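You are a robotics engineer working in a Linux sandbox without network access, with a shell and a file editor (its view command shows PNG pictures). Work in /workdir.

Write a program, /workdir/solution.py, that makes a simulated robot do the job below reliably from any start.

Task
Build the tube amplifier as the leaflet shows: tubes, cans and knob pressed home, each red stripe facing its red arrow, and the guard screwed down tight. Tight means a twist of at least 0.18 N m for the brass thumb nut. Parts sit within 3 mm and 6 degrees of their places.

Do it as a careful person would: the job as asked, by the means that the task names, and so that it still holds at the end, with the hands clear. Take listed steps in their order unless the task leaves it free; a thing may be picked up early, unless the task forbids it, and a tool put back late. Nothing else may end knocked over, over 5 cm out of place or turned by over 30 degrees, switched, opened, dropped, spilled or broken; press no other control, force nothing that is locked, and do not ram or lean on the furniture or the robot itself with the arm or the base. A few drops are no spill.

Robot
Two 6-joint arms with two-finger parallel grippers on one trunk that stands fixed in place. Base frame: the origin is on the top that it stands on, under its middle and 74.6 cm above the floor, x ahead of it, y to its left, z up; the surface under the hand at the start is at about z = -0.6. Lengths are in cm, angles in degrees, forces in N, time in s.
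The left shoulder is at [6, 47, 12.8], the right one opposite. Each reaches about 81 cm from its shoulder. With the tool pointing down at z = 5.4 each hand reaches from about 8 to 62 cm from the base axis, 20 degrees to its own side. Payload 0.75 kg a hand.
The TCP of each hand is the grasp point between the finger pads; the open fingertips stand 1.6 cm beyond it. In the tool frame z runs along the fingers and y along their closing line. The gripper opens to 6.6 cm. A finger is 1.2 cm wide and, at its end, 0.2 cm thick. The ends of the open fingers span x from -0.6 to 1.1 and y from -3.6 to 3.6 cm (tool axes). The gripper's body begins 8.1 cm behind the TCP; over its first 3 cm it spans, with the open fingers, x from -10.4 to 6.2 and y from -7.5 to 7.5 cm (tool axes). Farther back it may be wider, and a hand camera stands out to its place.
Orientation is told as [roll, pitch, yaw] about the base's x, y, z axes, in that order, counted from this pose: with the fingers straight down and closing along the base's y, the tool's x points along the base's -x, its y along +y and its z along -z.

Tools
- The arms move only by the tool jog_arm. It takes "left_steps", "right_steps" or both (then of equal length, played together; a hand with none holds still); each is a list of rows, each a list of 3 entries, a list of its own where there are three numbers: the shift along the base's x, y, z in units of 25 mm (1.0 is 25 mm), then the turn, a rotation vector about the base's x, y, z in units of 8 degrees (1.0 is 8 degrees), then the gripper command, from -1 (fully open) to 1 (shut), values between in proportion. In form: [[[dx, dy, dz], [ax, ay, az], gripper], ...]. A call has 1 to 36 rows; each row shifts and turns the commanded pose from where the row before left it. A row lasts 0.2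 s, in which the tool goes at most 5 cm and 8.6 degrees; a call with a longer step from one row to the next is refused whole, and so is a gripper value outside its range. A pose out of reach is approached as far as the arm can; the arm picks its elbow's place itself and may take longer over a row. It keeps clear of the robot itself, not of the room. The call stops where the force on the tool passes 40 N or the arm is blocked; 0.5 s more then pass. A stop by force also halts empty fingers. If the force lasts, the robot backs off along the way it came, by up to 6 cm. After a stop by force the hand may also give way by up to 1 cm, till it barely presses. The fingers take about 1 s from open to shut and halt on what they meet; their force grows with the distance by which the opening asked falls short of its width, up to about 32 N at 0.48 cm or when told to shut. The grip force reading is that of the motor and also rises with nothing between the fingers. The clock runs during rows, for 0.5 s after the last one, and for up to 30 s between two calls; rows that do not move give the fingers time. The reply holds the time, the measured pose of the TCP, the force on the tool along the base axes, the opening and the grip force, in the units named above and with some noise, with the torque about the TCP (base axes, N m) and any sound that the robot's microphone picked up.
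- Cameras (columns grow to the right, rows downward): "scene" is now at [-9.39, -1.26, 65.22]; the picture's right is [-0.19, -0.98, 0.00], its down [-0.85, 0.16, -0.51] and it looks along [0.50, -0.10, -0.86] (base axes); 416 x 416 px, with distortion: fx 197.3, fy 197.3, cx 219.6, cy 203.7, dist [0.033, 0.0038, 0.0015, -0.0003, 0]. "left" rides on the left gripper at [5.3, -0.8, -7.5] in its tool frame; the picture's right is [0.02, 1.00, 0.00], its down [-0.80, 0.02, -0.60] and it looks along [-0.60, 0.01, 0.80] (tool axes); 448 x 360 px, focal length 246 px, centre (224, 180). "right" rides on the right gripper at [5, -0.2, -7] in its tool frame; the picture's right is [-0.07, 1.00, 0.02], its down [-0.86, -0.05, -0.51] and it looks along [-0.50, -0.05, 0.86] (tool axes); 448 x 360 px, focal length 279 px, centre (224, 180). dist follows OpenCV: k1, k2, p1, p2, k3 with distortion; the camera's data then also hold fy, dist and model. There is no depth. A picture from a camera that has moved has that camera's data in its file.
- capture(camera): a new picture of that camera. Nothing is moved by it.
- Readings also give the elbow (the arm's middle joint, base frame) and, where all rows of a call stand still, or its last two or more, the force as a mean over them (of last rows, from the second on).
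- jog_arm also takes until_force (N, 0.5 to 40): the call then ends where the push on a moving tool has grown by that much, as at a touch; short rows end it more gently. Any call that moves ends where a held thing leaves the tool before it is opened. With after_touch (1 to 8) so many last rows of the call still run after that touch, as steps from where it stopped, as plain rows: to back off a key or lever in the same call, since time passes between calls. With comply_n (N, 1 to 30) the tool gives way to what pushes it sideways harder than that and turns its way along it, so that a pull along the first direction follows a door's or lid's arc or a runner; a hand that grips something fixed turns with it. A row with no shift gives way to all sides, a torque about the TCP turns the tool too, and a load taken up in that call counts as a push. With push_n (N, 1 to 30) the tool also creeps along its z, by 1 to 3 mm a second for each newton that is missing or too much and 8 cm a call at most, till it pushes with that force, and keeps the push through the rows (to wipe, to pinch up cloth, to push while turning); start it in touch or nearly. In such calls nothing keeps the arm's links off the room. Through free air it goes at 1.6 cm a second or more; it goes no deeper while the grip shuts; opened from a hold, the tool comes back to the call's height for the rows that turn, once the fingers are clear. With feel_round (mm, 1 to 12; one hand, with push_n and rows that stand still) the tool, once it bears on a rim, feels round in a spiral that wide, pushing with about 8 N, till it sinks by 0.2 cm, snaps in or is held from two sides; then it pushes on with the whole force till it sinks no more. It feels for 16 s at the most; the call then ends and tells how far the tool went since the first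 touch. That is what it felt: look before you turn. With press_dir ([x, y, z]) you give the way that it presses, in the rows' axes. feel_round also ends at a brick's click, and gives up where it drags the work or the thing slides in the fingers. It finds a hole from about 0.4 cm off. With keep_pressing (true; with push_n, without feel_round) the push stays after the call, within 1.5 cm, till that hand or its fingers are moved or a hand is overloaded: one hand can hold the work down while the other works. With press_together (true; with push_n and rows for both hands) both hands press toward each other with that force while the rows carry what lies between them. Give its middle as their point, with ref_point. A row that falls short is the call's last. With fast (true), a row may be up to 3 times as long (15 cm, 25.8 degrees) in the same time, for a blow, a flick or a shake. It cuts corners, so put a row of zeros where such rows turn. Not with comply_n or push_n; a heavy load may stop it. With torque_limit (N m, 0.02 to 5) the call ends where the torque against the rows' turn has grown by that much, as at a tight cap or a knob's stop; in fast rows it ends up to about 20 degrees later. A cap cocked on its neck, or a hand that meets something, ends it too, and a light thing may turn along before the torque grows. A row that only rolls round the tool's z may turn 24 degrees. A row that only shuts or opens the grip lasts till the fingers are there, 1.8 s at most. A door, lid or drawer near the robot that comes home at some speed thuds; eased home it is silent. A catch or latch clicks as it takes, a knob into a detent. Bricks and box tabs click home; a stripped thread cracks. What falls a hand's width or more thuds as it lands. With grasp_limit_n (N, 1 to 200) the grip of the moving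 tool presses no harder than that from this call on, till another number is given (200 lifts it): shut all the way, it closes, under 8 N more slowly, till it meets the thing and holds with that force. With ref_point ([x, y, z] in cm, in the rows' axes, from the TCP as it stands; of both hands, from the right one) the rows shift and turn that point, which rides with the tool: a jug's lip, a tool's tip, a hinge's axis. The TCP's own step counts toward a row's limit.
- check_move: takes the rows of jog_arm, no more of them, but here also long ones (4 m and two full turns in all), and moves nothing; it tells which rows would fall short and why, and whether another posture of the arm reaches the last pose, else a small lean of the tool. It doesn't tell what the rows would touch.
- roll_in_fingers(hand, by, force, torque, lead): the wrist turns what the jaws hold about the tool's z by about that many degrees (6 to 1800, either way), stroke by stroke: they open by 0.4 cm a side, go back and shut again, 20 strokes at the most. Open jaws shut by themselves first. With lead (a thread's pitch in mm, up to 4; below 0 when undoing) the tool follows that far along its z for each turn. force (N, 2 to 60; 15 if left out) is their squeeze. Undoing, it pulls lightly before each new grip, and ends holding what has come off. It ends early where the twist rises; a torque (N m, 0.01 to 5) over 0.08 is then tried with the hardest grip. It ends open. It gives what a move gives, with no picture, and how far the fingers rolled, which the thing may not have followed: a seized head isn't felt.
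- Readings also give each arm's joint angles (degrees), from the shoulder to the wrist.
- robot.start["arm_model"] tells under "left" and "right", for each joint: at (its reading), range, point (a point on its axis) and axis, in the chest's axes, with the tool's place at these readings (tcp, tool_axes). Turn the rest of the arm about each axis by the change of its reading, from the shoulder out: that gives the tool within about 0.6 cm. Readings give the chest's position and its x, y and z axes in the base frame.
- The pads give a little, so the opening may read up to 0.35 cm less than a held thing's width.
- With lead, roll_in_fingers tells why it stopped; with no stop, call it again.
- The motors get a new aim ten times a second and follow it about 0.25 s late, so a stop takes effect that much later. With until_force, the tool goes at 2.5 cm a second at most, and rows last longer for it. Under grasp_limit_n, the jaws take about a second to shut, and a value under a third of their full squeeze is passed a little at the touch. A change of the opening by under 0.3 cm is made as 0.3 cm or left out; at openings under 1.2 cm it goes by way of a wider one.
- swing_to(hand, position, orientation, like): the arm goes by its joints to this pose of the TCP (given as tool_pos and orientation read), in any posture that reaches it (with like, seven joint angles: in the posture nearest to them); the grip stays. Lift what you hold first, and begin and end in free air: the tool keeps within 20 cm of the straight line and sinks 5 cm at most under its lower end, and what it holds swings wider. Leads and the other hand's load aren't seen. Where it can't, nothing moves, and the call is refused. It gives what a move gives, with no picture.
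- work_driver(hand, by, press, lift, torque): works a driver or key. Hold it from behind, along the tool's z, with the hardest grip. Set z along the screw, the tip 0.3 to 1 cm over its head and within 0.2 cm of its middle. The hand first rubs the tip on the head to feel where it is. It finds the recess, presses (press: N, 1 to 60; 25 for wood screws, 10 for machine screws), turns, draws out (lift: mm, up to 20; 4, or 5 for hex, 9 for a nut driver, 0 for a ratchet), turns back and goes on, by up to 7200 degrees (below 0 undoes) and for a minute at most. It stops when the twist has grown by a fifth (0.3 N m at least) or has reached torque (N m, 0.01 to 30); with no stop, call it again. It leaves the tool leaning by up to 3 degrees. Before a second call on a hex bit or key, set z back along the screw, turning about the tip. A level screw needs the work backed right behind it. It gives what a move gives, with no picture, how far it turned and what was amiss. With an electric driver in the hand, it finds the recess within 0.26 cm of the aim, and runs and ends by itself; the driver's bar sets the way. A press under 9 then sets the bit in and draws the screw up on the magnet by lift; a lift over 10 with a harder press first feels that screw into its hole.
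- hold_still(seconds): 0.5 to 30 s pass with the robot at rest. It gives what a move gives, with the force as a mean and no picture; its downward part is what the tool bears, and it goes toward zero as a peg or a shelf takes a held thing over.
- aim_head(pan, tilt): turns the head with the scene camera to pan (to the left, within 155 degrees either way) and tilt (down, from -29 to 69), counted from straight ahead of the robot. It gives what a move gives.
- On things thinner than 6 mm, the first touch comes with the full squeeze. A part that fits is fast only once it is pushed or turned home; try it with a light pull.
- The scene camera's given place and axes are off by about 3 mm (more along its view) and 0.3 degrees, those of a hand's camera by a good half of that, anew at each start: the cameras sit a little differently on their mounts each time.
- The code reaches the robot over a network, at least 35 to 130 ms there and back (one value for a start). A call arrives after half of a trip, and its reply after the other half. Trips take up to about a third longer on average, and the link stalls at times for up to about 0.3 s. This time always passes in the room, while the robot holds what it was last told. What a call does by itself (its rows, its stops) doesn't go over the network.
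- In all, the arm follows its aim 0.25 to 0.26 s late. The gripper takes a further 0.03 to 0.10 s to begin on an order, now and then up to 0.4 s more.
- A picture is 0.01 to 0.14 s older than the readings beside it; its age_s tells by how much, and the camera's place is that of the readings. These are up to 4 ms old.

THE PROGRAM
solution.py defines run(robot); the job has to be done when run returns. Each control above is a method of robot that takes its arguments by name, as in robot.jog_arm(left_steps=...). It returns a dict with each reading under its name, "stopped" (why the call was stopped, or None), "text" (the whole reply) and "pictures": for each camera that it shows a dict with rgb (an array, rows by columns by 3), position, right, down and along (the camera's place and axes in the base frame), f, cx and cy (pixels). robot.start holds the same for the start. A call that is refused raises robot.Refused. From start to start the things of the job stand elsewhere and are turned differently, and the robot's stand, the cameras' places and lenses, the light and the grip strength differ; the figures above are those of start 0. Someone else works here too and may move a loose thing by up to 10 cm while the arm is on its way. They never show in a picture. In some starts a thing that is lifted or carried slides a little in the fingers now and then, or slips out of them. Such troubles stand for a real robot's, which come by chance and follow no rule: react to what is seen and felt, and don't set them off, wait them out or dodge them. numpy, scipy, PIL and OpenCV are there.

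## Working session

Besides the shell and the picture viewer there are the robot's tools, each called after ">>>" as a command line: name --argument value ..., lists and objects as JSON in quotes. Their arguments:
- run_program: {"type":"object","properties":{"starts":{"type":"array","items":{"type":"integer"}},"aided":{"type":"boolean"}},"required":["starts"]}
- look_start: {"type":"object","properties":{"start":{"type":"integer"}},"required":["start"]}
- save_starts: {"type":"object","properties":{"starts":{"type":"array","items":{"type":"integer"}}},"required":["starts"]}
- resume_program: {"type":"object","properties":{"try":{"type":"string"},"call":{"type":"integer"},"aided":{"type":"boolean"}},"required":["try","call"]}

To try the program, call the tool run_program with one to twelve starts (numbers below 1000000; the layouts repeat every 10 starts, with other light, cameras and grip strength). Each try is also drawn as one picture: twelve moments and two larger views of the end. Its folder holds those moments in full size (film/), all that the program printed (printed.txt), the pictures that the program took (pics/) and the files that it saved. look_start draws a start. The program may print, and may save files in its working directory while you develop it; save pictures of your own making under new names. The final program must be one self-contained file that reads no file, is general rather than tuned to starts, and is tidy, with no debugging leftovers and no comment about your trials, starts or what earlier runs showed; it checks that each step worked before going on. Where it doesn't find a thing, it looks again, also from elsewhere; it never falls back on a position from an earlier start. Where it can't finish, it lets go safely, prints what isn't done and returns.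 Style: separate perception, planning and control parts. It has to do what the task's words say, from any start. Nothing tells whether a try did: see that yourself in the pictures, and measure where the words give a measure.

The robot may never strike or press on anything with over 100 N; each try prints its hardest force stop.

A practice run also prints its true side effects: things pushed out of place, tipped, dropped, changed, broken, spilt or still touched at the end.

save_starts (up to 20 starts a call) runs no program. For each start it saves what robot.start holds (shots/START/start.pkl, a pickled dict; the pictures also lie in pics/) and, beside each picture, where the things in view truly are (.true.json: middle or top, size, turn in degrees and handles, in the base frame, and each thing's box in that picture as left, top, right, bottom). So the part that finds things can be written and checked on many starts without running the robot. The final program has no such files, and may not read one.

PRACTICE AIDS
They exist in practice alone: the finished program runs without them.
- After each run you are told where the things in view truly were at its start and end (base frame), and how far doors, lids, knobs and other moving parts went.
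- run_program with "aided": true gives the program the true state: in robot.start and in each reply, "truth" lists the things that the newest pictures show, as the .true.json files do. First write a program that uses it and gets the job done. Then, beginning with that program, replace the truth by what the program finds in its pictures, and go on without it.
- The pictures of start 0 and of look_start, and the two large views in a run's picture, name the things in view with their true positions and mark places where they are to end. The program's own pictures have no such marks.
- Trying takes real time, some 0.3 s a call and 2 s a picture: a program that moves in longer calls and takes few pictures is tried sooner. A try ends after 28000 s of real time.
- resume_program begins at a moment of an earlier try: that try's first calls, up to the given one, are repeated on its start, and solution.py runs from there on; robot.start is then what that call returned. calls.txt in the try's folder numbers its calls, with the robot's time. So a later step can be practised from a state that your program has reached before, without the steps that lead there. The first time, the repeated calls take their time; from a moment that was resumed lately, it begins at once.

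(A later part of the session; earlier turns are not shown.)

```bash
cd /workdir; cat src/50_routes.py src/52_grasps.py
```

```text
# ======================================================================================
# Planning: free ways and viewpoints for an arm
# ======================================================================================

JOINT_EFFORT = np.array([1.2, 1.2, 1.0, 0.6, 0.7, 0.45]) / 100


def effort(change):
    return norm(change * JOINT_EFFORT)


class Space:
    """The room that an arm has, with its fingers at some opening and perhaps a load in them."""

    def __init__(self, kinematics, solids, opening, load=None):
        self.kinematics, self.solids = kinematics, solids
        self.hand = hand_balls(opening) if load is None else np.concatenate([hand_balls(opening), load])

    def gaps(self, q, enough=3.0):
        links = self.kinematics.links(q)
        balls = np.concatenate([carry(links[5], self.hand), carry(links[2], FOREARM_BALLS)], -2)
        return clearance(balls, self.solids, enough)

    def detours(self, start, goal, count, rng):
        """Postures to go by: above either end, and scattered about the direct way."""
        ends = self.kinematics.tool(np.array([start, goal]))
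        raised = [shift(z=height) @ ends @ shift(z=-back) for height, back in ((5, 0), (12, 0), (0, 6), (6, 10))]
        between = start + rng.uniform(0, 1, (count, 1)).round(1) * (goal - start)
        scatter = (rng.normal(0, 1, (count, 6)) * [15, 10, 15, 20, 20, 15] - [0, 25, 0, 0, 0, 0])
        q = np.concatenate([self.kinematics.joints(np.concatenate(raised)),
                            between + scatter * rng.uniform(0.2, 1 + count / 200, (count, 1))])
        return q[self.kinematics.slack(q) > 0]

    def route(self, start, goal, margin=1.6):
        """Joint waypoints from start to goal that keep the margin, or None. Near the ends, where
        the gap may be smaller, the way has to lead out into the open."""
        ends = origin(self.kinematics.tool(np.array([start, goal])))
        end_gaps = self.gaps(np.array([start, goal]))

        def free(q):
            away = norm(origin(self.kinematics.tool(q))[:, None] - ends)
            return self.gaps(q) >= np.minimum((end_gaps - 0.25 + 0.15 * away).min(1), margin)

        rng = np.random.default_rng(0)
        for count in (40, 150, 400):
            nodes = self.detours(start, goal, count, rng)
            nodes = np.concatenate([[start, goal], nodes[free(nodes)]])
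            lengths = effort(nodes[:, None] - nodes) + 0.08
            checked = set()
            for _ in range(3 * count):
                before = dijkstra(lengths, indices=1, return_predecessors=True)[1]
                if before[0] < 0:
                    break
                way = [0]
                while way[-1] != 1:
                    way.append(before[way[-1]])
                for a, b in set(zip(way, way[1:])) - checked:
                    if not free(np.linspace(nodes[a], nodes[b], int(60 * lengths[a, b]))).all():
                        lengths[a, b] = lengths[b, a] = np.inf
                        break
                    checked.add((a, b))
                else:
                    return nodes[way[1:]]
        return None

    def viewpoints(self, mount, target, distances, slants):
        """Postures in which the hand's camera sees the target past the fingers, and the ways
        from the target to the camera. Slants are counted from straight above."""
        azimuth, slant, distance, roll = grid(np.arange(0, 360, 20), slants, distances, np.arange(0, 360, 30))
        gazes = (shift_by(target) @ turn("z", azimuth) @ turn("y", 180 - slant) @ shift(z=-distance)
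                 @ turn("z", roll))
        q = self.kinematics.joints(gazes @ turn("y", 12) @ shift_by(-origin(mount)))
        usable = self.kinematics.slack(q) > 4
        for solid in self.solids:
            if solid.distance(target) > 0.2:
                usable &= ~solid.hides(origin(gazes), target)
        usable[usable] = self.gaps(q[usable]) > 2.0
        return q[usable], origin(gazes[usable]) - target
# ======================================================================================
# Planning: how a part gets from where it lies to its seat
# ======================================================================================

def grip_pose(point, lean, reach):
    """The tool in a part's frame, closing along y. It leans from above toward -x, and the
    fingertips reach so far beyond the point."""
    return shift_by(point) @ turn("y", 180 - lean) @ shift(-FINGER_MIDDLE, 0, reach - FINGER[0, 0])


def reach_within(depth, lean):
    """How far fingers that lean may reach if no corner of them is to go deeper than this."""
    return (depth - 0.6 * abs(np.sin(np.radians(lean)))) / np.cos(np.radians(lean))


def grip_styles(kind, scale):
    """Ways to hold a part, apart from its symmetries: tool pose, width, how insecure the hold is,
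    and how ill it suits the seating."""
    leans = np.array([-36, -26, -17, -9, 0, 9, 17, 26, 36])
    if kind is GUARD:
        return [(grip_pose([x, 0, 0.25], lean, reach), 2 * scale * GUARD.HALF_WIDTH, cost + (x / 7) ** 2,
                 (lean / 30) ** 2 + (x / 5) ** 2)
                for x in (-8, -4, 0, 4, 8) for lean in leans
                for reach, cost in ((1.0, 0.0), (reach_within(0.2, lean), 1.5 + abs(lean) / 6))]
    styles = []
    if kind.pins:
        top = max(z1 for z0, _, z1, _, _ in kind.bands() if z1 - z0 > 2)
        styles += [(top - 0.9, lean, 1.0, 0.0, (lean / 18) ** 2) for lean in leans]
        heights = [1.0, top - 0.9]
    elif kind is PILLAR:
        styles += [(9.5, lean, 1.0, 0.0, 1.0) for lean in leans]
        styles += [(height, side * lean, 1.1, 0.0, height / 9) for height in (3.5, 6.5)
                   for side in (-1, 1) for lean in (45, 60, 75)]
        heights = [7.5]
    else:
        middle = kind.length / 2
        styles += [(middle, end + lean, reach_within(scale * middle - 0.35, lean), abs(lean) / 60,
                    np.inf if end else (lean / 18) ** 2) for end in (0, 180) for lean in leans]
        heights = [middle]
    for height, side in itertools.product(heights, (-90, 90)):
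        depth = scale * kind.radius_at(height) - 0.3
        styles += [(height, side + lean, reach_within(depth, lean), 0.2 + abs(lean) / 60, np.inf)
                   for lean in (-32, -16, 0, 16, 32)]
        styles += [(height, side, 1.1, 0.0, np.inf), (height, side, 0.3, 1.2, np.inf)]
    return [(grip_pose(scale * height * Z, lean, reach), 2 * scale * kind.radius_at(height), cost, seating)
            for height, lean, reach, cost, seating in styles]


def shortfall(gaps, least, ample):
    """The cost of gaps: none where they are ample, boundless below the least."""
    return np.where(gaps < least, np.inf, np.clip((ample - gaps) / (ample - least), 0, 1) ** 2)


class Grips:
    """All the ways to hold one kind of part. Arrays have a row for each symmetry and a column
    for each style."""

    def __init__(self, kind, scale):
        body = [solid.scaled(scale) for solid in kind.solids()]
        styles = [style for style in grip_styles(kind, scale) if clearance(carry(style[0], PALM_BALLS), body) > 0.3]
        poses, self.widths, self.costs, self.seating = map(np.array, zip(*styles))
        self.symmetries = sized(kind.symmetries(), scale)
        self.poses = self.symmetries[:, None] @ poses
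        self.hand = hand_balls(self.widths.max() + 1.0)
        self.passing = np.array([self.passing_costs(pose).min(0) for pose in poses])

    def passing_costs(self, given):
        """What it costs the other hand to take over with each grip from the given one."""
        giver = carry(given, self.hand)
        gaps = []
        for poses in self.poses:
            taker = carry(poses, self.hand)
            apart = cdist(taker[..., :3].reshape(-1, 3), giver[:, :3]) - giver[:, 3]
            gaps.append((apart.min(1).reshape(len(poses), -1) - taker[..., 3]).min(1))
        crowding = shortfall(angle_between(axis_of(self.poses), axis_of(given)), 55, 90)
        return 2.0 + self.costs + crowding + 2 * shortfall(np.array(gaps), 0.25, 1.0)


Pick = namedtuple("Pick", "cost part arm grip opening")
Handover = namedtuple("Handover", "cost grip meeting")
Placing = namedtuple("Placing", "cost pose")
Turning = namedtuple("Turning", "cost arm way opening")


def cheapest(options):
    return min(options, key=lambda option: option.cost, default=Placing(np.inf, None))


class Planner:
    """Chooses arms and grips by what they cost on the way to a seat."""

    BACK_OFF = shift(z=-5.5)
    SETTING_DOWN = 2.0
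    # how much wider than a part the fingers come down, how far to its side, and the risk of that
    APPROACHES = ((2.0, 0.0, 0.0), (1.0, 0.0, 0.5), (0.5, 0.0, 1.5), (1.0, 0.5, 2.0), (1.0, -0.5, 2.0),
                  (0.6, 0.65, 3.0), (0.6, -0.65, 3.0))

    def __init__(self, arms, world):
        self.arms, self.world = arms, world
        self.known_grips = {}
        spins = twist(np.pad(Rotation.random(500, 0).as_rotvec(degrees=True), ((0, 0), (3, 0))))
        self.midair = (shift(*grid([20, 27, 34], [-14, 0, 14], [9, 13, 18, 26]))[:, None] @ spins).reshape(-1, 4, 4)

    def grips(self, kind):
        if kind not in self.known_grips:
            self.known_grips[kind] = Grips(kind, self.world.scale)
        return self.known_grips[kind]

    def way_costs(self, arm, stations, opening, solids, least, ample):
        """What it costs the arm to pass through tool poses (first axis), by joint limits and gaps."""
        q = arm.kinematics.joints(np.array(stations))
        costs = (shortfall(arm.kinematics.slack(q).min(0), 1.5, 14)
                 + shortfall(-np.nan_to_num(np.ptp(q, axis=0)[..., 3]), -70, -25))
        usable = np.isfinite(costs)
        gaps = Space(arm.kinematics, solids, opening).gaps(q[:, usable], ample).min(0)
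        costs[usable] += shortfall(gaps, least, ample) + 0.15 * effort(q[0, usable] - PARKED)
        return costs

    def seating_costs(self, arm, part, seat, grips):
        """What it costs the arm to seat the part when it holds it with each of these grips."""
        tools = self.world.seat_pose(seat) @ grips
        stations = [shift(z=lift) @ tools for lift in np.linspace(0, seat.entry + 1.5, 3)] + [tools @ shift(z=-3)]
        opening = self.grips(part.kind).widths.max() + 0.8
        return 2 * self.way_costs(arm, stations, opening, self.world.obstacles(part), 0.1, 0.7)

    def prospects(self, part, seat):
        """For each arm and grip, the least cost from holding the part so to having it seated."""
        grips = self.grips(part.kind)
        costs = {}
        for arm in self.arms:
            costs[arm] = grips.seating + self.seating_costs(arm, part, seat, grips.poses)
            if not (part.kind.keyed and part.oriented):
                costs[arm][:] = costs[arm].min(0)
        for giver, taker in [self.arms, self.arms[::-1]] * 2:
            ahead = costs[taker].min(0)
            costs[giver] = np.minimum(costs[giver], (grips.passing + ahead).min(1))
            if part.kind.squat:
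                from_above = np.where(np.isfinite(grips.seating), 0, np.inf)
                costs[giver] = np.minimum(costs[giver], from_above + self.SETTING_DOWN + (ahead + grips.costs).min())
        return costs

    def picks(self, part, prospects):
        """Ways to take hold of a part where it rests, the best one first."""
        grips, world = self.grips(part.kind), self.world
        yielding = [other for other in world.parts if other is not part and other.yields]
        firm, soft = world.obstacles(part, *yielding), [solid for other in yielding for solid in world.shape_of(other)]
        picks = []
        for (room, aside, risk), arm in itertools.product(self.APPROACHES, self.arms):
            if cheapest(picks).cost < risk + min(costs.min() for costs in prospects.values()):
                break
            opening, holds = grips.widths.max() + room, grips.poses @ shift(y=aside)
            tools = part.pose @ holds
            stations = np.array([tools, tools @ shift(z=-1.5), tools @ self.BACK_OFF, shift(z=3) @ tools])
            tipping = 4 * np.maximum(np.abs(tools[..., 2, 1]) - 0.13, 0)
            cramped = np.maximum(18.5 - norm((apply(tools, -7 * Z) - arm.kinematics.shoulder)[..., :2]), 0)
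            costs = self.way_costs(arm, stations, opening, firm, -0.12, 0.4)
            costs += prospects[arm] + grips.costs + tipping + 1.5 * cramped + risk
            for index in map(tuple, np.argwhere(costs < costs.min() + 6)):
                brushing = 0.5 - clearance(carry(stations[:2, *index], hand_balls(opening)), soft, 0.5).min()
                picks.append(Pick(costs[index] + 4 * brushing, part, arm, holds[index], opening))
        return sorted(picks, key=lambda pick: pick.cost)

    def seatings(self, arm, seat):
        """The poses in its seat into which the arm can bring what it holds, however it is turned there."""
        part, grips = arm.load, self.grips(arm.load.kind)
        misfits = untwist((inverse(grips.poses) @ arm.grip).reshape(-1, 4, 4)) / [1, 1, 1, 12, 12, 12]
        style = np.argmin(norm(misfits)) % len(grips.costs)
        costs = grips.seating[style] + self.seating_costs(arm, part, seat, grips.symmetries @ arm.grip)
        return [Placing(*entry) for entry in zip(costs, self.world.seat_pose(seat) @ grips.symmetries)]

    def seating(self, arm, seat):
        """The best pose in its seat for what the arm holds. The first one has the stripe at the arrow."""
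        return cheapest(self.seatings(arm, seat)[:1 if arm.load.oriented else None])

    def access(self, part, holds, opening):
        """The best arm and pose among these for a hand to come at a part in its seat."""
        stations = [part.pose @ holds @ shift(z=-back) for back in (0, 2, 5.5)]
        options = []
        for arm in self.arms:
            costs = (2 * self.way_costs(arm, stations, opening, self.world.obstacles(part), 0.1, 0.7)
                     + (angle_between(axis_of(stations[0]), -Z) / 18) ** 2)
            options.append(Pick(costs.min(), part, arm, holds[np.argmin(costs)], opening))
        return cheapest(options)

    def roomier_side(self, arm, tool, offset):
        """The offset or its opposite: the one by which the hand has more room to be moved aside."""
        q = arm.kinematics.joints(shift_by([offset, -offset]) @ tool)
        gaps = Space(arm.kinematics, self.world.obstacles(arm.load), arm.opening).gaps(np.nan_to_num(q), 1.0)
        return (offset, -offset)[np.argmax(np.minimum(gaps, arm.kinematics.slack(q) / 5))]

    def stroke(self, part, arm, q, opening):
        """The longest clockwise turn of the wrist round a part for which there is room and in which the
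        pads stay nearly upright: its joint angles on the way."""
        way = np.tile(q, (65, 1))
        way[:, 5] = arm.kinematics.offset[5] + arm.kinematics.side * np.linspace(-160, 160, len(way))
        tools = arm.kinematics.tool(way)
        skew = np.abs(angle_between(tools[:, :3, 1], Z) - 90)
        free = Space(arm.kinematics, self.world.obstacles(part), opening).gaps(way, 0.3) > 0.1
        free &= (skew < max(5, 0.45 * skew.max())) & (np.arange(len(way)) < 60)
        runs = np.split(np.arange(len(way)), np.flatnonzero(~free))
        return way[max((run[free[run]] for run in runs), key=len)[-55:]]

    def turning(self, part):
        """The arm and grip, as upright as can be, with which the wrist turns a part in its seat."""
        opening, top = self.grips(part.kind).widths.max() + 0.9, self.world.scale * part.kind.length
        places = shift(*grid([0, -0.2, 0.2], [0, -0.2, 0.2], [0, 0.8])) @ self.world.seat_pose(part.seat)
        for lean in np.arange(0, 25, 1.5):
            depth = 0.95 - 0.012 * lean
            holds = (shift(z=top - depth / 2) @ turn("z", np.arange(0, 360, 15)) @ turn("y", 180 - lean)
                     @ shift(z=depth / 2 - FINGER[0, 0]))
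            options = []
            for arm in self.arms:
                q = arm.kinematics.joints(places[:, None] @ holds)
                slack = arm.kinematics.slack(q * (1 - Arm.ROLL)).min(0)
                way = self.stroke(part, arm, q[0, np.argmax(slack)], opening) if slack.max() > -0.3 else []
                if len(way) > 8:
                    options.append(Turning(-slack.max(), arm, way, opening))
            if options:
                return cheapest(options)
        raise Setback(f"no hand can turn the {part.kind.name}")

    def resting_places(self, arm):
        """Poses on free, level ground at which the arm can leave what it holds, the best one first."""
        part, world = arm.load, self.world
        symmetries = self.grips(part.kind).symmetries
        attitudes = np.concatenate([sized(poses[0], world.scale) @ symmetries for _, poses in part.kind.attitudes()])
        attitude = attitudes[np.argmin(axis_of(attitudes @ arm.grip)[:, 2])]
        body = landmarks(part.kind, world.scale, attitude)
        if part.kind is GUARD:
            attitude = shift(z=-body[:, 2].min()) @ attitude
        spots = free_spots(world, (24, 0), (13, 44), [part], 2.0)
        poses = shift_by(spots)[:, None] @ turn("z", np.arange(0, 360, 30)) @ attitude
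        rim = apply(poses @ inverse(attitude), body + unit(body - body[0]))
        level = np.abs(world.ground(rim) - spots[:, None, None, 2]).max(-1) < 0.1
        poses = poses[level]
        room = clearance(carry(poses, world.balls_of(part)), STAND + world.fixtures()[2:] + world.shapes(part), 4.0)
        stations = [poses @ arm.grip, poses @ arm.grip @ self.BACK_OFF]
        costs = (3 * shortfall(room, 0.5, 4.0)
                 + self.way_costs(arm, stations, arm.opening + 1.2, world.obstacles(part), -0.9, 0.3)
                 + np.max([norm(origin(poses) - other.kinematics.shoulder) for other in self.arms], 0) / 8)
        return [Placing(costs[k], poses[k]) for k in np.argsort(costs)[:np.isfinite(costs).sum()]]

    def setting_down(self, arm, prospects):
        """The best place to leave the held part for a new grip, by what it costs from there on."""
        part, held_at, options = arm.load, arm.load.pose, []
        for place in self.resting_places(arm):
            if len(options) < 3 and all(norm(origin(place.pose - other.pose)) > 5 for other in options):
                part.pose = place.pose
                options.append(Placing(self.SETTING_DOWN + cheapest(self.picks(part, prospects)).cost, place.pose))
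        part.pose = held_at
        return cheapest(options)

    def meeting(self, giver, taker, grip):
        """The cheapest pose of the part, low over the open table, at which both hands can hold it."""
        part = giver.load
        poses = self.midair @ shift_by(-origin(grip))
        costs = origin(poses @ grip)[:, 2] / 12
        holds = ((giver, giver.grip), (taker, grip))
        for arm, hold in holds:
            q = arm.kinematics.joints(poses @ hold)
            costs += shortfall(arm.kinematics.slack(q), 6, 25) + 0.4 * effort(np.nan_to_num(q - PARKED))
        order = np.argsort(costs)[:min(np.isfinite(costs).sum(), 700)]
        poses, costs = poses[order], costs[order]
        solids = self.world.obstacles(part)
        for arm, hold in holds:
            costs += self.way_costs(arm, [poses @ hold, poses @ hold @ self.BACK_OFF], 5.0, solids, 1.7, 3.0)
        return cheapest(map(Placing, costs + self.holding_costs(giver, poses), poses))

    def holding_costs(self, arm, poses):
        """How ill poses suit the held part, by its room and by what its hand's camera has behind it."""
        part, world = arm.load, self.world
        middles = apply(poses, landmarks(part.kind, world.scale, np.eye(4))[0])
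        return (shortfall(clearance(carry(poses, world.balls_of(part)), world.obstacles(part)), 2.0, 3.0)
                + 0.7 * world.clutter(middles, unit(origin(poses @ arm.grip @ arm.mount) - middles)))

    def showing(self, arm, sides):
        """The best pose in which to show the held part to the other hand's camera. One of the
        sides, given in the tool's frame, is to face upward before a plain backdrop."""
        part, world = arm.load, self.world
        poses = self.midair @ shift_by(-landmarks(part.kind, world.scale, np.eye(4))[0])
        q = arm.kinematics.joints(poses @ arm.grip)
        watcher = next(other for other in self.arms if other is not arm)
        options = []
        for side in sides:
            ways = (poses @ arm.grip)[:, :3, :3] @ side
            usable = (ways[:, 2] > 0.5) & (arm.kinematics.slack(q) > 5)
            middles, ways, shown = origin(self.midair[usable]), ways[usable], poses[usable]
            costs = (self.way_costs(arm, [shown @ arm.grip], arm.opening, world.obstacles(part), 1.7, 3.0)
                     + self.holding_costs(arm, shown) + 1.5 * world.clutter(middles, ways) + middles[:, 2] / 12
                     + 0.3 * effort(q[usable] - arm.q) - 0.5 * dot(ways, unit(watcher.kinematics.shoulder - middles)))
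            options += map(Placing, costs, shown)
        return cheapest(options)

    def handover(self, giver, taker, prospects):
        """The best way to pass the part on."""
        grips = self.grips(giver.load.kind)
        costs = (grips.passing_costs(giver.grip) + prospects[taker]).ravel()
        options = []
        for index in np.argsort(costs)[:min(np.isfinite(costs).sum(), 40)]:
            grip = grips.poses.reshape(-1, 4, 4)[index]
            extra, meeting = self.meeting(giver, taker, grip)
            if np.isfinite(extra):
                options.append(Handover(costs[index] + 0.3 * extra, grip, meeting))
            if len(options) == 5:
                break
        return cheapest(options)
```

```bash
cd /workdir; cat src/30_vision.py src/32_finding.py
```

```text
# ======================================================================================
# Perception: pictures and the fitting of shapes to their edges
# ======================================================================================

def camera_pose(picture):
    pose = shift_by(picture["position"])
    axes = np.column_stack([picture["right"], picture["down"], picture["along"]])
    pose[:3, :3] = Rotation.from_matrix(axes).as_matrix()
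    return pose


def sample(image, pixels):
    """Bilinear lookup at an array of (column, row) pairs; zero outside the image."""
    flat = pixels.reshape(-1, 2).astype(np.float32)
    padded = np.pad(flat, ((0, 1024 - len(flat) % 1024), (0, 0))).reshape(-1, 1024, 2)
    values = cv2.remap(image, padded, None, cv2.INTER_LINEAR)
    return values.reshape((-1,) + image.shape[2:])[:len(flat)].reshape(pixels.shape[:-1] + image.shape[2:])


class View:
    """A picture without distortion, its camera's pose, and which of its pixels show the work."""

    def __init__(self, picture, pose, gains=1.0):
        self.pose = pose
        self.focal = picture["f"]
        self.centre = np.array([picture["cx"], picture["cy"]]) - 0.5
        rgb = np.ascontiguousarray(picture["rgb"])
        if "dist" in picture:
            lens = np.array([[self.focal, 0, self.centre[0]],
                             [0, picture.get("fy", self.focal), self.centre[1]], [0, 0, 1]])
            ideal = np.array([[self.focal, 0, self.centre[0]], [0, self.focal, self.centre[1]], [0, 0, 1]])
            maps = cv2.initUndistortRectifyMap(lens, np.asarray(picture["dist"], float), None, ideal,
                                               rgb.shape[1::-1], cv2.CV_32FC1)
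            rgb = cv2.remap(rgb, *maps, cv2.INTER_CUBIC)
        self.rgb = rgb
        smooth = cv2.GaussianBlur(np.minimum(rgb * gains, 250 * np.min(gains)).astype(np.float32), (0, 0), 0.7)
        self.image = np.dstack([smooth, np.ptp(smooth, axis=2)])
        self.clear = np.zeros(rgb.shape[:2], np.uint8)
        self.clear[3:-3, 3:-3] = 1
        self.screens = []

    @property
    def eye(self):
        return origin(self.pose)

    def local(self, points):
        return (points - self.eye) @ self.pose[:3, :3]

    def pixels(self, points):
        local = self.local(points)
        return local[..., :2] / np.maximum(local[..., 2:], 0.1) * self.focal + self.centre

    def rays(self, pixels):
        flat = (pixels - self.centre) / self.focal
        return np.concatenate([flat, np.ones_like(flat[..., :1])], -1) @ self.pose[:3, :3].T

    def on_level(self, pixels, height):
        rays = self.rays(np.asarray(pixels, float))
        return self.eye + rays * (height - self.eye[2]) / np.minimum(rays[..., 2:], -1e-3)

    def blank(self, corners, border):
        """Marks what the hull of these corners covers as not showing the work."""
        hull = cv2.convexHull(np.clip(self.pixels(corners), -5000, 5000).astype(np.int32))
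        cv2.fillConvexPoly(self.clear, hull, 0)
        cv2.polylines(self.clear, [hull], True, 0, 2 * border + 1)

    def sees(self, points, screens=()):
        seen = sample(self.clear, self.pixels(points)) > 0
        for solid in (*self.screens, *screens):
            seen &= ~solid.hides(points, self.eye)
        return seen

    @lru_cache(maxsize=12)
    def slopes(self, blur):
        """How the picture, smoothed by `blur` pixels, changes to the right and downward."""
        smooth = cv2.GaussianBlur(self.image, (0, 0), blur)
        return [cv2.Sobel(smooth, cv2.CV_32F, *order, scale=np.hypot(blur, 1) / 8) * self.clear[..., None]
                for order in ((1, 0), (0, 1))]

    @lru_cache(maxsize=48)
    def presence(self, finish):
        """For each pixel, how surely it shows a small thing of this finish."""
        rgb = self.image[..., :3]
        backdrop = cv2.medianBlur(np.minimum(rgb[::4, ::4], 255).astype(np.uint8), 27)
        unlike = norm(rgb - cv2.resize(backdrop, self.clear.shape[::-1]))
        shown = finish.chance(rgb) * np.tanh(cv2.GaussianBlur(unlike, (0, 0), 3) / 14) ** 2 * self.clear
        return cv2.GaussianBlur(shown, (0, 0), 2)

    def normals(self, pose, edges):
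        """Pixels of the edges of a shape at one pose or many, and their outward unit normals."""
        pixels = self.pixels(apply(pose, edges.points))
        along = self.pixels(apply(pose, edges.points + 0.01 * edges.tangents)) - pixels
        out = self.pixels(apply(pose, edges.points + 0.01 * edges.outward)) - pixels
        normals = unit(along[..., ::-1] * [-1, 1])
        return pixels, normals * np.where(dot(normals, out) < 0, -1, 1)[..., None]


def visible_edges(shape, scale, pose, view, screens=()):
    """The edges of a shape that the view should show, in the shape's frame and at its scale."""
    edges = shape.edges(apply(inverse(pose), view.eye) / scale)
    edges = edges._replace(points=edges.points * scale)
    screens = [*screens, *(solid.scaled(scale).moved(pose).grown(0.15) for solid in shape.screens())]
    return choose(edges, view.sees(apply(pose, edges.points), screens))


def edge_strength(change, colour):
    """How well changes of colour across edges agree with what is expected there."""
    return np.where(colour.any(-1), dot(change, colour), norm(change) / np.sqrt(3))


def nearest_edges(view, pixels, normals, colour, reach):
    """Offsets along the normals to the picture's edges, and the strengths of those edges."""
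    steps = np.arange(-reach - 1, reach + 1.01, 0.5)
    profiles = sample(view.image, pixels[:, None] + steps[:, None] * normals[:, None])
    strength = edge_strength(profiles[:, 2:] - profiles[:, :-2], colour[:, None])
    before, here, after = strength[:, :-2], strength[:, 1:-1], strength[:, 2:]
    steps = steps[2:-2]
    peaks = np.where((here >= before) & (here > after), np.maximum(here, 0), 0)
    best = np.arange(len(pixels)), np.argmax(np.sqrt(peaks) * np.exp(-0.7 * (steps / reach) ** 2), 1)
    bend = np.minimum(before[best] - 2 * here[best] + after[best], -1e-6)
    return steps[best[1]] + 0.25 * np.clip((before[best] - after[best]) / bend, -1, 1), peaks[best]


def edge_scores(view, edges, poses, blur):
    """For each pose, the summed agreement of the edges with the picture smoothed by `blur` pixels.
    Agreement on one side of the shape alone does not count."""
    scores = np.zeros(len(poses))
    for first in range(0, len(poses) if len(edges.points) else 0, 1000):
        pixels, normals = view.normals(poses[first:first + 1000], edges)
        right, down = (sample(slope, pixels) for slope in view.slopes(blur))
        across = right * normals[..., :1] + down * normals[..., 1:]
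        along = down * normals[..., :1] - right * normals[..., 1:]
        agreement = np.tanh((edge_strength(across, edges.colour) - np.abs(edge_strength(along, edges.colour))) / 6)
        lopsided = ((agreement - agreement.mean(1, keepdims=True))[..., None] * normals).sum(1)
        scores[first:first + 1000] = agreement.sum(1) - norm(lopsided)
    return scores


# information: inverse covariance of the pose's twist from the pictures alone;
# support: the share of the expected edges that were found; count: how many were expected
Fit = namedtuple("Fit", "pose information support count")


def fit_shape(shape, scale, guess, views, spread, reaches=(6, 4, 3, 2), screens=(), start=None, pivot=np.eye(4)):
    """The pose near the guess at which the shape's edges lie on those of the pictures.

    `spread` is how far the guess may be off, along and about the axes of `pivot`, a pose in the shape.
    """
    pose = guess if start is None else start
    prior = np.diag(1.0 / np.square(spread))
    for reach in reaches:
        rows, offsets, found = [], [], []
        for view in views:
            edges = visible_edges(shape, scale, pose, view, screens)
            pixels, normals = view.normals(pose, edges)
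            offset, strength = nearest_edges(view, pixels, normals, edges.colour, reach)
            nudged = view.pixels(apply(pose @ pivot @ twist(1e-3 * np.eye(6)) @ inverse(pivot), edges.points))
            rows.append(dot(nudged - pixels, normals).T / 1e-3)
            offsets.append(offset)
            found.append(strength > 2.5)
        rows, offsets, found = map(np.concatenate, (rows, offsets, found))
        drift, step = untwist(inverse(guess @ pivot) @ pose @ pivot), np.zeros(6)
        for tolerance in reach * np.array([1.0, 0.6, 0.4, 0.25, 0.2]):
            weights = found / (1 + ((offsets - rows @ step) / tolerance) ** 2) / (2.5 * tolerance) ** 2
            information = rows.T @ (rows * weights[:, None])
            step = np.linalg.solve(information + prior, rows.T @ (weights * offsets) - prior @ drift)
        pose = pose @ pivot @ twist(step) @ inverse(pivot)
    agreeing = found & (np.abs(offsets - rows @ step) < 0.8)
    return Fit(pose, information, agreeing.sum() / max(len(agreeing), 1), len(agreeing))


def colour_gains(view, scale, chassis):
    """The gains that make the transformer grey and give the top plate its usual brightness."""
    grey, plate = (np.median(sample(view.rgb, view.pixels(apply(chassis, scale * spots[:, :3]))), 0) + 1
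                   for spots in (CHASSIS.GREY_SPOTS, CHASSIS.PATCHES[:24]))
    balance = np.clip(grey.mean() / grey * [1, 1.015, 0.98], 0.85, 1.15)
    return balance * 190 / np.mean(plate * balance)


def find_chassis_near(view, scale, guess, screens=()):
    """Fits the chassis in a view whose camera may be turned by several degrees."""
    edges = visible_edges(CHASSIS, scale, guess, view, screens)
    nod, pan, roll = grid(np.arange(-8, 8.1, 1.0), np.arange(-8, 8.1, 1.0), np.arange(-6, 6.1, 3.0))
    poses = view.pose @ turn("x", nod) @ turn("y", pan) @ turn("z", roll) @ inverse(view.pose) @ guess
    best = poses[np.argmax(edge_scores(view, choose(edges, slice(None, None, 2)), poses, 2.0))]
    return fit_shape(CHASSIS, scale, best, [view], [2, 2, 2, 4, 4, 4], (10, 7, 5, 3, 2, 2), screens)
# ======================================================================================
# Perception: finding the chassis, the board and the loose parts
# ======================================================================================

def patch_scores(view, shape, scale, poses):
    """For each pose, the correlation of the shape's colour patches with the picture."""
    expected = shape.PATCHES[:, 3:].ravel()
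    scores = []
    for first in range(0, len(poses), 2000):
        pixels = view.pixels(apply(poses[first:first + 2000], scale * shape.PATCHES[:, :3]))
        seen = sample(view.image, pixels)[..., :3].reshape(len(pixels), -1)
        scores.append(unit(seen - seen.mean(1, keepdims=True)) @ unit(expected - expected.mean()))
    return np.concatenate(scores)


def rough_poses(view, shape, scale, middle, reach, turn_step):
    """The likeliest level poses of a big shape within reach of a point, the best one first."""
    x, y, yaw = grid(*(np.arange(-r, r, 1.5) for r in reach), np.arange(0, 360, turn_step))
    poses = shift_by(middle) @ shift(x, y) @ turn("z", yaw)
    scores = patch_scores(view, shape, scale, poses)
    dx, dy, dyaw = grid(np.linspace(-1.5, 1.5, 7), np.linspace(-1.5, 1.5, 7), np.linspace(-1, 1, 7) * turn_step)
    found = []
    for _ in range(6):
        best = np.argmax(scores)
        near = poses[best] @ shift(dx, dy) @ turn("z", dyaw)
        fine = patch_scores(view, shape, scale, near)
        found.append((fine.max(), near[np.argmax(fine)]))
        scores[(np.hypot(x - x[best], y - y[best]) < 4) & (np.abs(wrap(yaw - yaw[best])) < 2.5 * turn_step)] = -1
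    return [pose for _, pose in sorted(found, key=lambda entry: -entry[0])]


def fit_board(world, views):
    screens = world.placed([CHASSIS.body(), *CHASSIS.screens()], world.chassis)
    dx, dy, yaw = grid(np.arange(-3, 3.1, 0.5), np.arange(-3, 3.1, 0.5), np.arange(-8, 8.1, 1.0))
    rack = shift_by(world.scale * BOARD.RACK)
    poses = world.board @ rack @ shift(dx, dy) @ turn("z", yaw) @ inverse(rack)
    scores = sum(edge_scores(view, visible_edges(BOARD, world.scale, world.board, view, screens), poses, 2.5)
                 for view in views if view.sees(apply(world.board @ rack, BOARD.PATCHES[:24, :3] - BOARD.RACK)).any())
    return fit_shape(BOARD, world.scale, poses[np.argmax(scores)], views, [2, 2, 0.3, 0.01, 0.01, 3],
                     (12, 9, 6, 4, 3), screens)


def free_spots(world, middle, reach, ignored=(), spacing=0.4):
    """A grid of the points on the ground round a middle that nothing known takes up."""
    x, y = grid(*(np.arange(-r, r, spacing) for r in reach))
    spots = np.column_stack([x + middle[0], y + middle[1], np.zeros(len(x))])
    spots[:, 2] = world.ground(spots)
    taken = (world.placed(CHASSIS.solids(), world.chassis) + world.placed([BOARD.leaflet()], world.board)
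             + [solid.grown(-0.5) for solid in STAND] + world.shapes(*ignored))
    return spots[clearance(np.column_stack([spots + Z, np.full(len(x), 0.7)])[:, None], taken, 0.1) > 0]


def nearest_views(views, points, screens, count):
    """The views that show the points best."""
    merits = [view.sees(points, screens).mean() ** 2 / norm(view.eye - points[0]) for view in views]
    return [views[k] for k in np.argsort(merits)[::-1][:count] if merits[k] > 0.5 * max(merits)]


def colour_pattern(kind, scale, attitude):
    """What a part shows from above: finishes, their points and weights. Beside the part, its main
    finish counts against it."""
    skin = [band for band in kind.skin(apply(inverse(attitude), 100 * Z)) if band[2] > 0.45]
    total = sum(weight for _, _, weight in skin)
    pattern = [(finish, scale * points, weight / total) for finish, points, weight in skin]
    finish, points, _ = max(pattern, key=lambda entry: entry[2])
    x, y = grid(*[np.arange(-14, 14, 0.2)] * 2)
    level = points.mean(0) + np.column_stack([x, y]) @ attitude[:2, :3]
    beside = level[np.abs(kind.solids()[0].scaled(scale).distance(level) - 0.6) < 0.1]
    return pattern + [(finish, beside[::len(beside) // 13 | 1], -1.0)]


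def colour_scores(world, pattern, poses, views):
    """For each pose, how well the pictures show the pattern."""
    middles = apply(poses, pattern[-1][1].mean(0))
    total, weight = np.zeros(len(poses)), np.full(len(poses), 0.25)
    for view in views:
        seen = view.sees(middles)
        seen[seen] = view.sees(middles[seen], world.screens()[:2])
        nearness = (30 / norm(middles[seen] - view.eye)) ** 2 * unit(view.eye - middles[seen])[:, 2] ** 2
        weight[seen] += nearness
        for finish, points, share in pattern if seen.any() else ():
            shown = sample(view.presence(finish), view.pixels(apply(poses[seen], points)))
            total[seen] += nearness * share * shown.mean(1)
    return total / weight


def likely_poses(world, kind, attitudes, views, spots, count):
    """The poses on the spots at which the pictures' colours agree best with a part. The spots are
    first sifted by those points of its pattern that hardly move as it turns."""
    attitudes = sized(attitudes, world.scale)
    pattern = colour_pattern(kind, world.scale, attitudes[0])
    core = []
    for finish, points, share in pattern:
        points = apply(attitudes[0], points)
        core.append((finish, apply(turn("z", np.arange(0, 360, 60)), points[np.argmin(norm(points[:, :2]))]), share))
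    promise = colour_scores(world, core, shift_by(spots), views)
    poses = (shift_by(spots[np.argsort(-promise)[:150 * count]])[:, None] @ attitudes).reshape(-1, 4, 4)
    scores = colour_scores(world, pattern, poses, views)
    middles = apply(poses, world.scale * origin(kind.solids()[0].pose))
    for _ in range(count):
        best = np.argmax(scores)
        if scores[best] <= 0:
            return
        yield poses[best]
        alike = np.abs(dot(poses[:, :3, 1], poses[best, :3, 1])) > 0.8
        scores *= np.where(norm(middles - middles[best]) < 2.0, np.where(alike, 0, 0.6), 1)


def search_pose(kind, scale, guess, views, spread, pivot, screens=()):
    """Fits a part that may be off from the guess by the spread, along and about the pivot's axes."""
    scatter = np.random.default_rng(0).normal(0, 1, (400, 6)) * spread
    scatter[0] = 0
    pose = guess
    for share, blur in ((1.0, 3.0), (0.7, 1.5), (0.4, 1.5), (0.2, 0.8)):
        poses = pose @ pivot @ twist(share * scatter) @ inverse(pivot)
        scores = sum(edge_scores(view, choose(visible_edges(kind, scale, pose, view, screens), slice(None, None, 2)),
                                 poses, blur) for view in views)
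        pose = poses[np.argmax(scores)]
    return fit_shape(kind, scale, guess, views, spread, (4, 3, 2), screens, pose, pivot)


def pin_stripes(view, kind, scale, pose, screens):
    """Short lines along a part's pins, as far as they show in the view."""
    eye = apply(inverse(pose), view.eye)
    across = unit(np.cross(Z, eye))
    lines = join([line_edge(scale * (offset * across + kind.bottom * Z), scale * (offset * across - 0.1 * Z),
                            across, ANY_COLOUR, 3) for offset in np.linspace(-1, 1, 11) * kind.pins.radius])
    return choose(lines, view.sees(apply(pose, lines.points), [*screens, kind.solids()[0].scaled(scale).moved(pose)]))


def copper_glow(view, kind, scale, pose, screens):
    """Whether a tube's glass is warmer where its wires should be than farther up, and whether that shows."""
    points = apply(pose @ shift(z=scale * (kind.wires + np.array([0, 2.0]))), 0.25 * np.r_[np.eye(3), -np.eye(3)])
    warmth = (sample(view.image, view.pixels(points)) @ [1, -0.5, -0.5, 0]).mean(1)
    return np.array([np.tanh((warmth[0] - warmth[1]) / 6), 1]) * view.sees(points.reshape(-1, 3), screens).all()


def sheen(view, kind, scale, pose, screens):
    """Whether a polished part shows bands of light along it, and how much of it shows."""
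    around = turn("z", heading(apply(inverse(pose), view.eye)) + np.arange(-45, 46, 15))[:, :3, 0]
    points = apply(pose @ shift(z=scale * kind.length * np.linspace(0.1, 0.9, 7)), scale * kind.radius * around)
    seen = view.sees(points[:, 3], screens)
    bands = np.tanh(np.ptp(sample(view.image, view.pixels(points)) @ BRIGHT, axis=1) / 25) ** 2
    return np.array([bands @ seen, seen.sum()])


def likeness(kind, scale, pose, views, screens=()):
    """How well the pictures bear out a part at this pose, from 0 to about 1: the product of what
    its outline, colours, pins, wires and polish say. Each of these is kept as a sum and a count."""
    clues = outline, colours, pins, wires, polish = np.array([[0, 15], [0, 1e-6], [2, 6], [0.1, 0.1], [1, 1]])
    for view in views:
        poses = shift_by(np.column_stack(grid(*[np.linspace(-0.14, 0.14, 5)] * 2)) @ view.pose[:3, :2].T) @ pose
        edges = visible_edges(kind, scale, pose, view, screens)
        scores = edge_scores(view, edges, poses, 0.8)
        best = poses[np.argmax(scores)]
        outline += scores.max(), len(edges.points)
        for finish, points, weight in kind.skin(apply(inverse(best), view.eye) / scale):
            points = apply(best, scale * points)
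            seen = weight * view.sees(points, screens)
            colours += np.mean(seen * finish.chance(sample(view.image, view.pixels(points)))), seen.mean()
        if kind.pins:
            stripes = pin_stripes(view, kind, scale, best, screens)
            pins += max(edge_scores(view, stripes, best[None], 0.3)[0], 0), len(stripes.points)
        if kind.wires:
            wires += copper_glow(view, kind, scale, best, screens)
        if kind is PILLAR and abs(pose[2, 2]) < 0.3:
            polish += sheen(view, kind, scale, best, screens)
    outline, colours, pins, wires, polish = np.maximum(clues[:, 0] / clues[:, 1], 0)
    return outline * colours * min(0.5 + 1.5 * pins, 1) * (0.5 + 0.5 * wires) * polish / kind.plainness


def stripe_bearing(scale, pose, views, screens):
    """How far round from a large tube's x axis its red stripe lies, and how squarely it was seen:
    0 if not at all, 1 if it faced a camera."""
    bearings = np.arange(-180, 180, 1.0)
    found = []
    for view in views:
        poses = fit_shape(LARGE_TUBE, scale, pose, [view], [0.1, 0.1, 0.03, 0.3, 0.3, 0.01], (3, 2),
                          screens).pose @ turn("z", bearings)
        points = apply(poses, scale * STRIPE)
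        squareness = dot(unit(view.eye - points[:, 0]), poses[:, :3, 0])
        seen = view.sees(points.reshape(-1, 3), screens).reshape(points.shape[:2]) & (squareness[:, None] > 0.03)
        rgb = sample(view.image, view.pixels(points))[..., :3]
        redness = (seen * (rgb[..., 0] - rgb[..., 1:].max(-1)) / (rgb[..., 0] + 25)).sum(1) / (seen.sum(1) + 0.5)
        peak = np.argmax(redness)
        if redness[peak] > 0.22:
            apart = wrap(bearings - bearings[peak])
            weights = np.maximum(redness - redness[peak] / 2, 0) * (np.abs(apart) < 25)
            whole = seen[np.abs(apart) < 14].any(1).all()
            found.append((bearings[peak] + np.average(apart, weights=weights),
                          squareness[peak] / squareness.max() * (1.0 if whole else 0.2)))
        log("    stripe", round(redness[peak], 2), np.round(found[-1:], 1))  #dev
    if not found:
        return 0.0, 0.0
    angles, merits = np.transpose(found)
    return heading(merits ** 4 @ turn("z", angles)[:, :3, 0]), merits.max()


Sight = namedtuple("Sight", "likeness kind pose")


def landmarks(kind, scale, pose):
    """The middle of a part and points all round it."""
    body = kind.solids()[0].scaled(scale).moved(pose)
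    return apply(body.pose, body.half * np.array([0 * X, X, -X, Y, -Y, Z, -Z]))


def recognise(kind, scale, guess, views, screens):
    """The best sight of a resting part near the guess, either end first."""
    body = kind.solids()[0].scaled(scale).pose
    lying = abs(guess[2, 2]) < 0.6
    spread = [1, 0.5, 0.4, 1, 2, 3] if kind is GUARD else [0.35, 0.35, 0.6 if lying else 0.25, 8, 8, 0.01]
    sights = []
    for flip in turn("x", [0, 180] if lying else [0]):
        pose = search_pose(kind, scale, guess @ body @ flip @ inverse(body), views, spread, body, screens).pose
        sights.append(Sight(likeness(kind, scale, pose, views, screens), kind, pose))
    return max(sights, key=lambda sight: sight.likeness)


def sights_of(world, kind, views, spots, count, ignored=()):
    """Poses at which a part of this kind may rest on the spots, the likeliest one first."""
    screens = world.screens(*ignored)
    guesses = [(chance, guess) for chance, attitudes in kind.attitudes()
               for guess in likely_poses(world, kind, attitudes, views, spots, round(count * chance ** 2))]
    if kind.pins:
        guesses += [(1.0, shift_by(hole)) for hole in world.rack_holes() if norm(spots - hole).min() < 1]
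    sights = []
    for chance, guess in guesses:
        chosen = nearest_views(views, landmarks(kind, world.scale, guess), screens, 3)
        if chosen:
            sight = recognise(kind, world.scale, guess, chosen, screens)
            sights.append(sight._replace(likeness=chance * sight.likeness))
    return sorted(sights, key=lambda sight: -sight.likeness)


def distinct_parts(world, sights, wanted):
    """Of the sights, the likeliest ones that take up no common room, as many of each kind as wanted.
    Small tubes come last, since their outline also fits within a large one."""
    parts = []
    sights = [sight for sight in sights if sight.likeness > sight.kind.doubt]
    for sight in sorted(sights, key=lambda sight: (sight.kind is SMALL_TUBE, -sight.likeness)):
        points = landmarks(sight.kind, world.scale, sight.pose)
        core = (points + points[0]) / 2
        free = all(world.shape_of(part)[0].distance(core).min() > 0 for part in parts)
        if free and sum(part.kind is sight.kind for part in parts) < wanted.count(sight.kind):
            parts.append(Part(sight.kind, sight.pose))
            parts[-1].l = sight.likeness  #dev
    return parts
```

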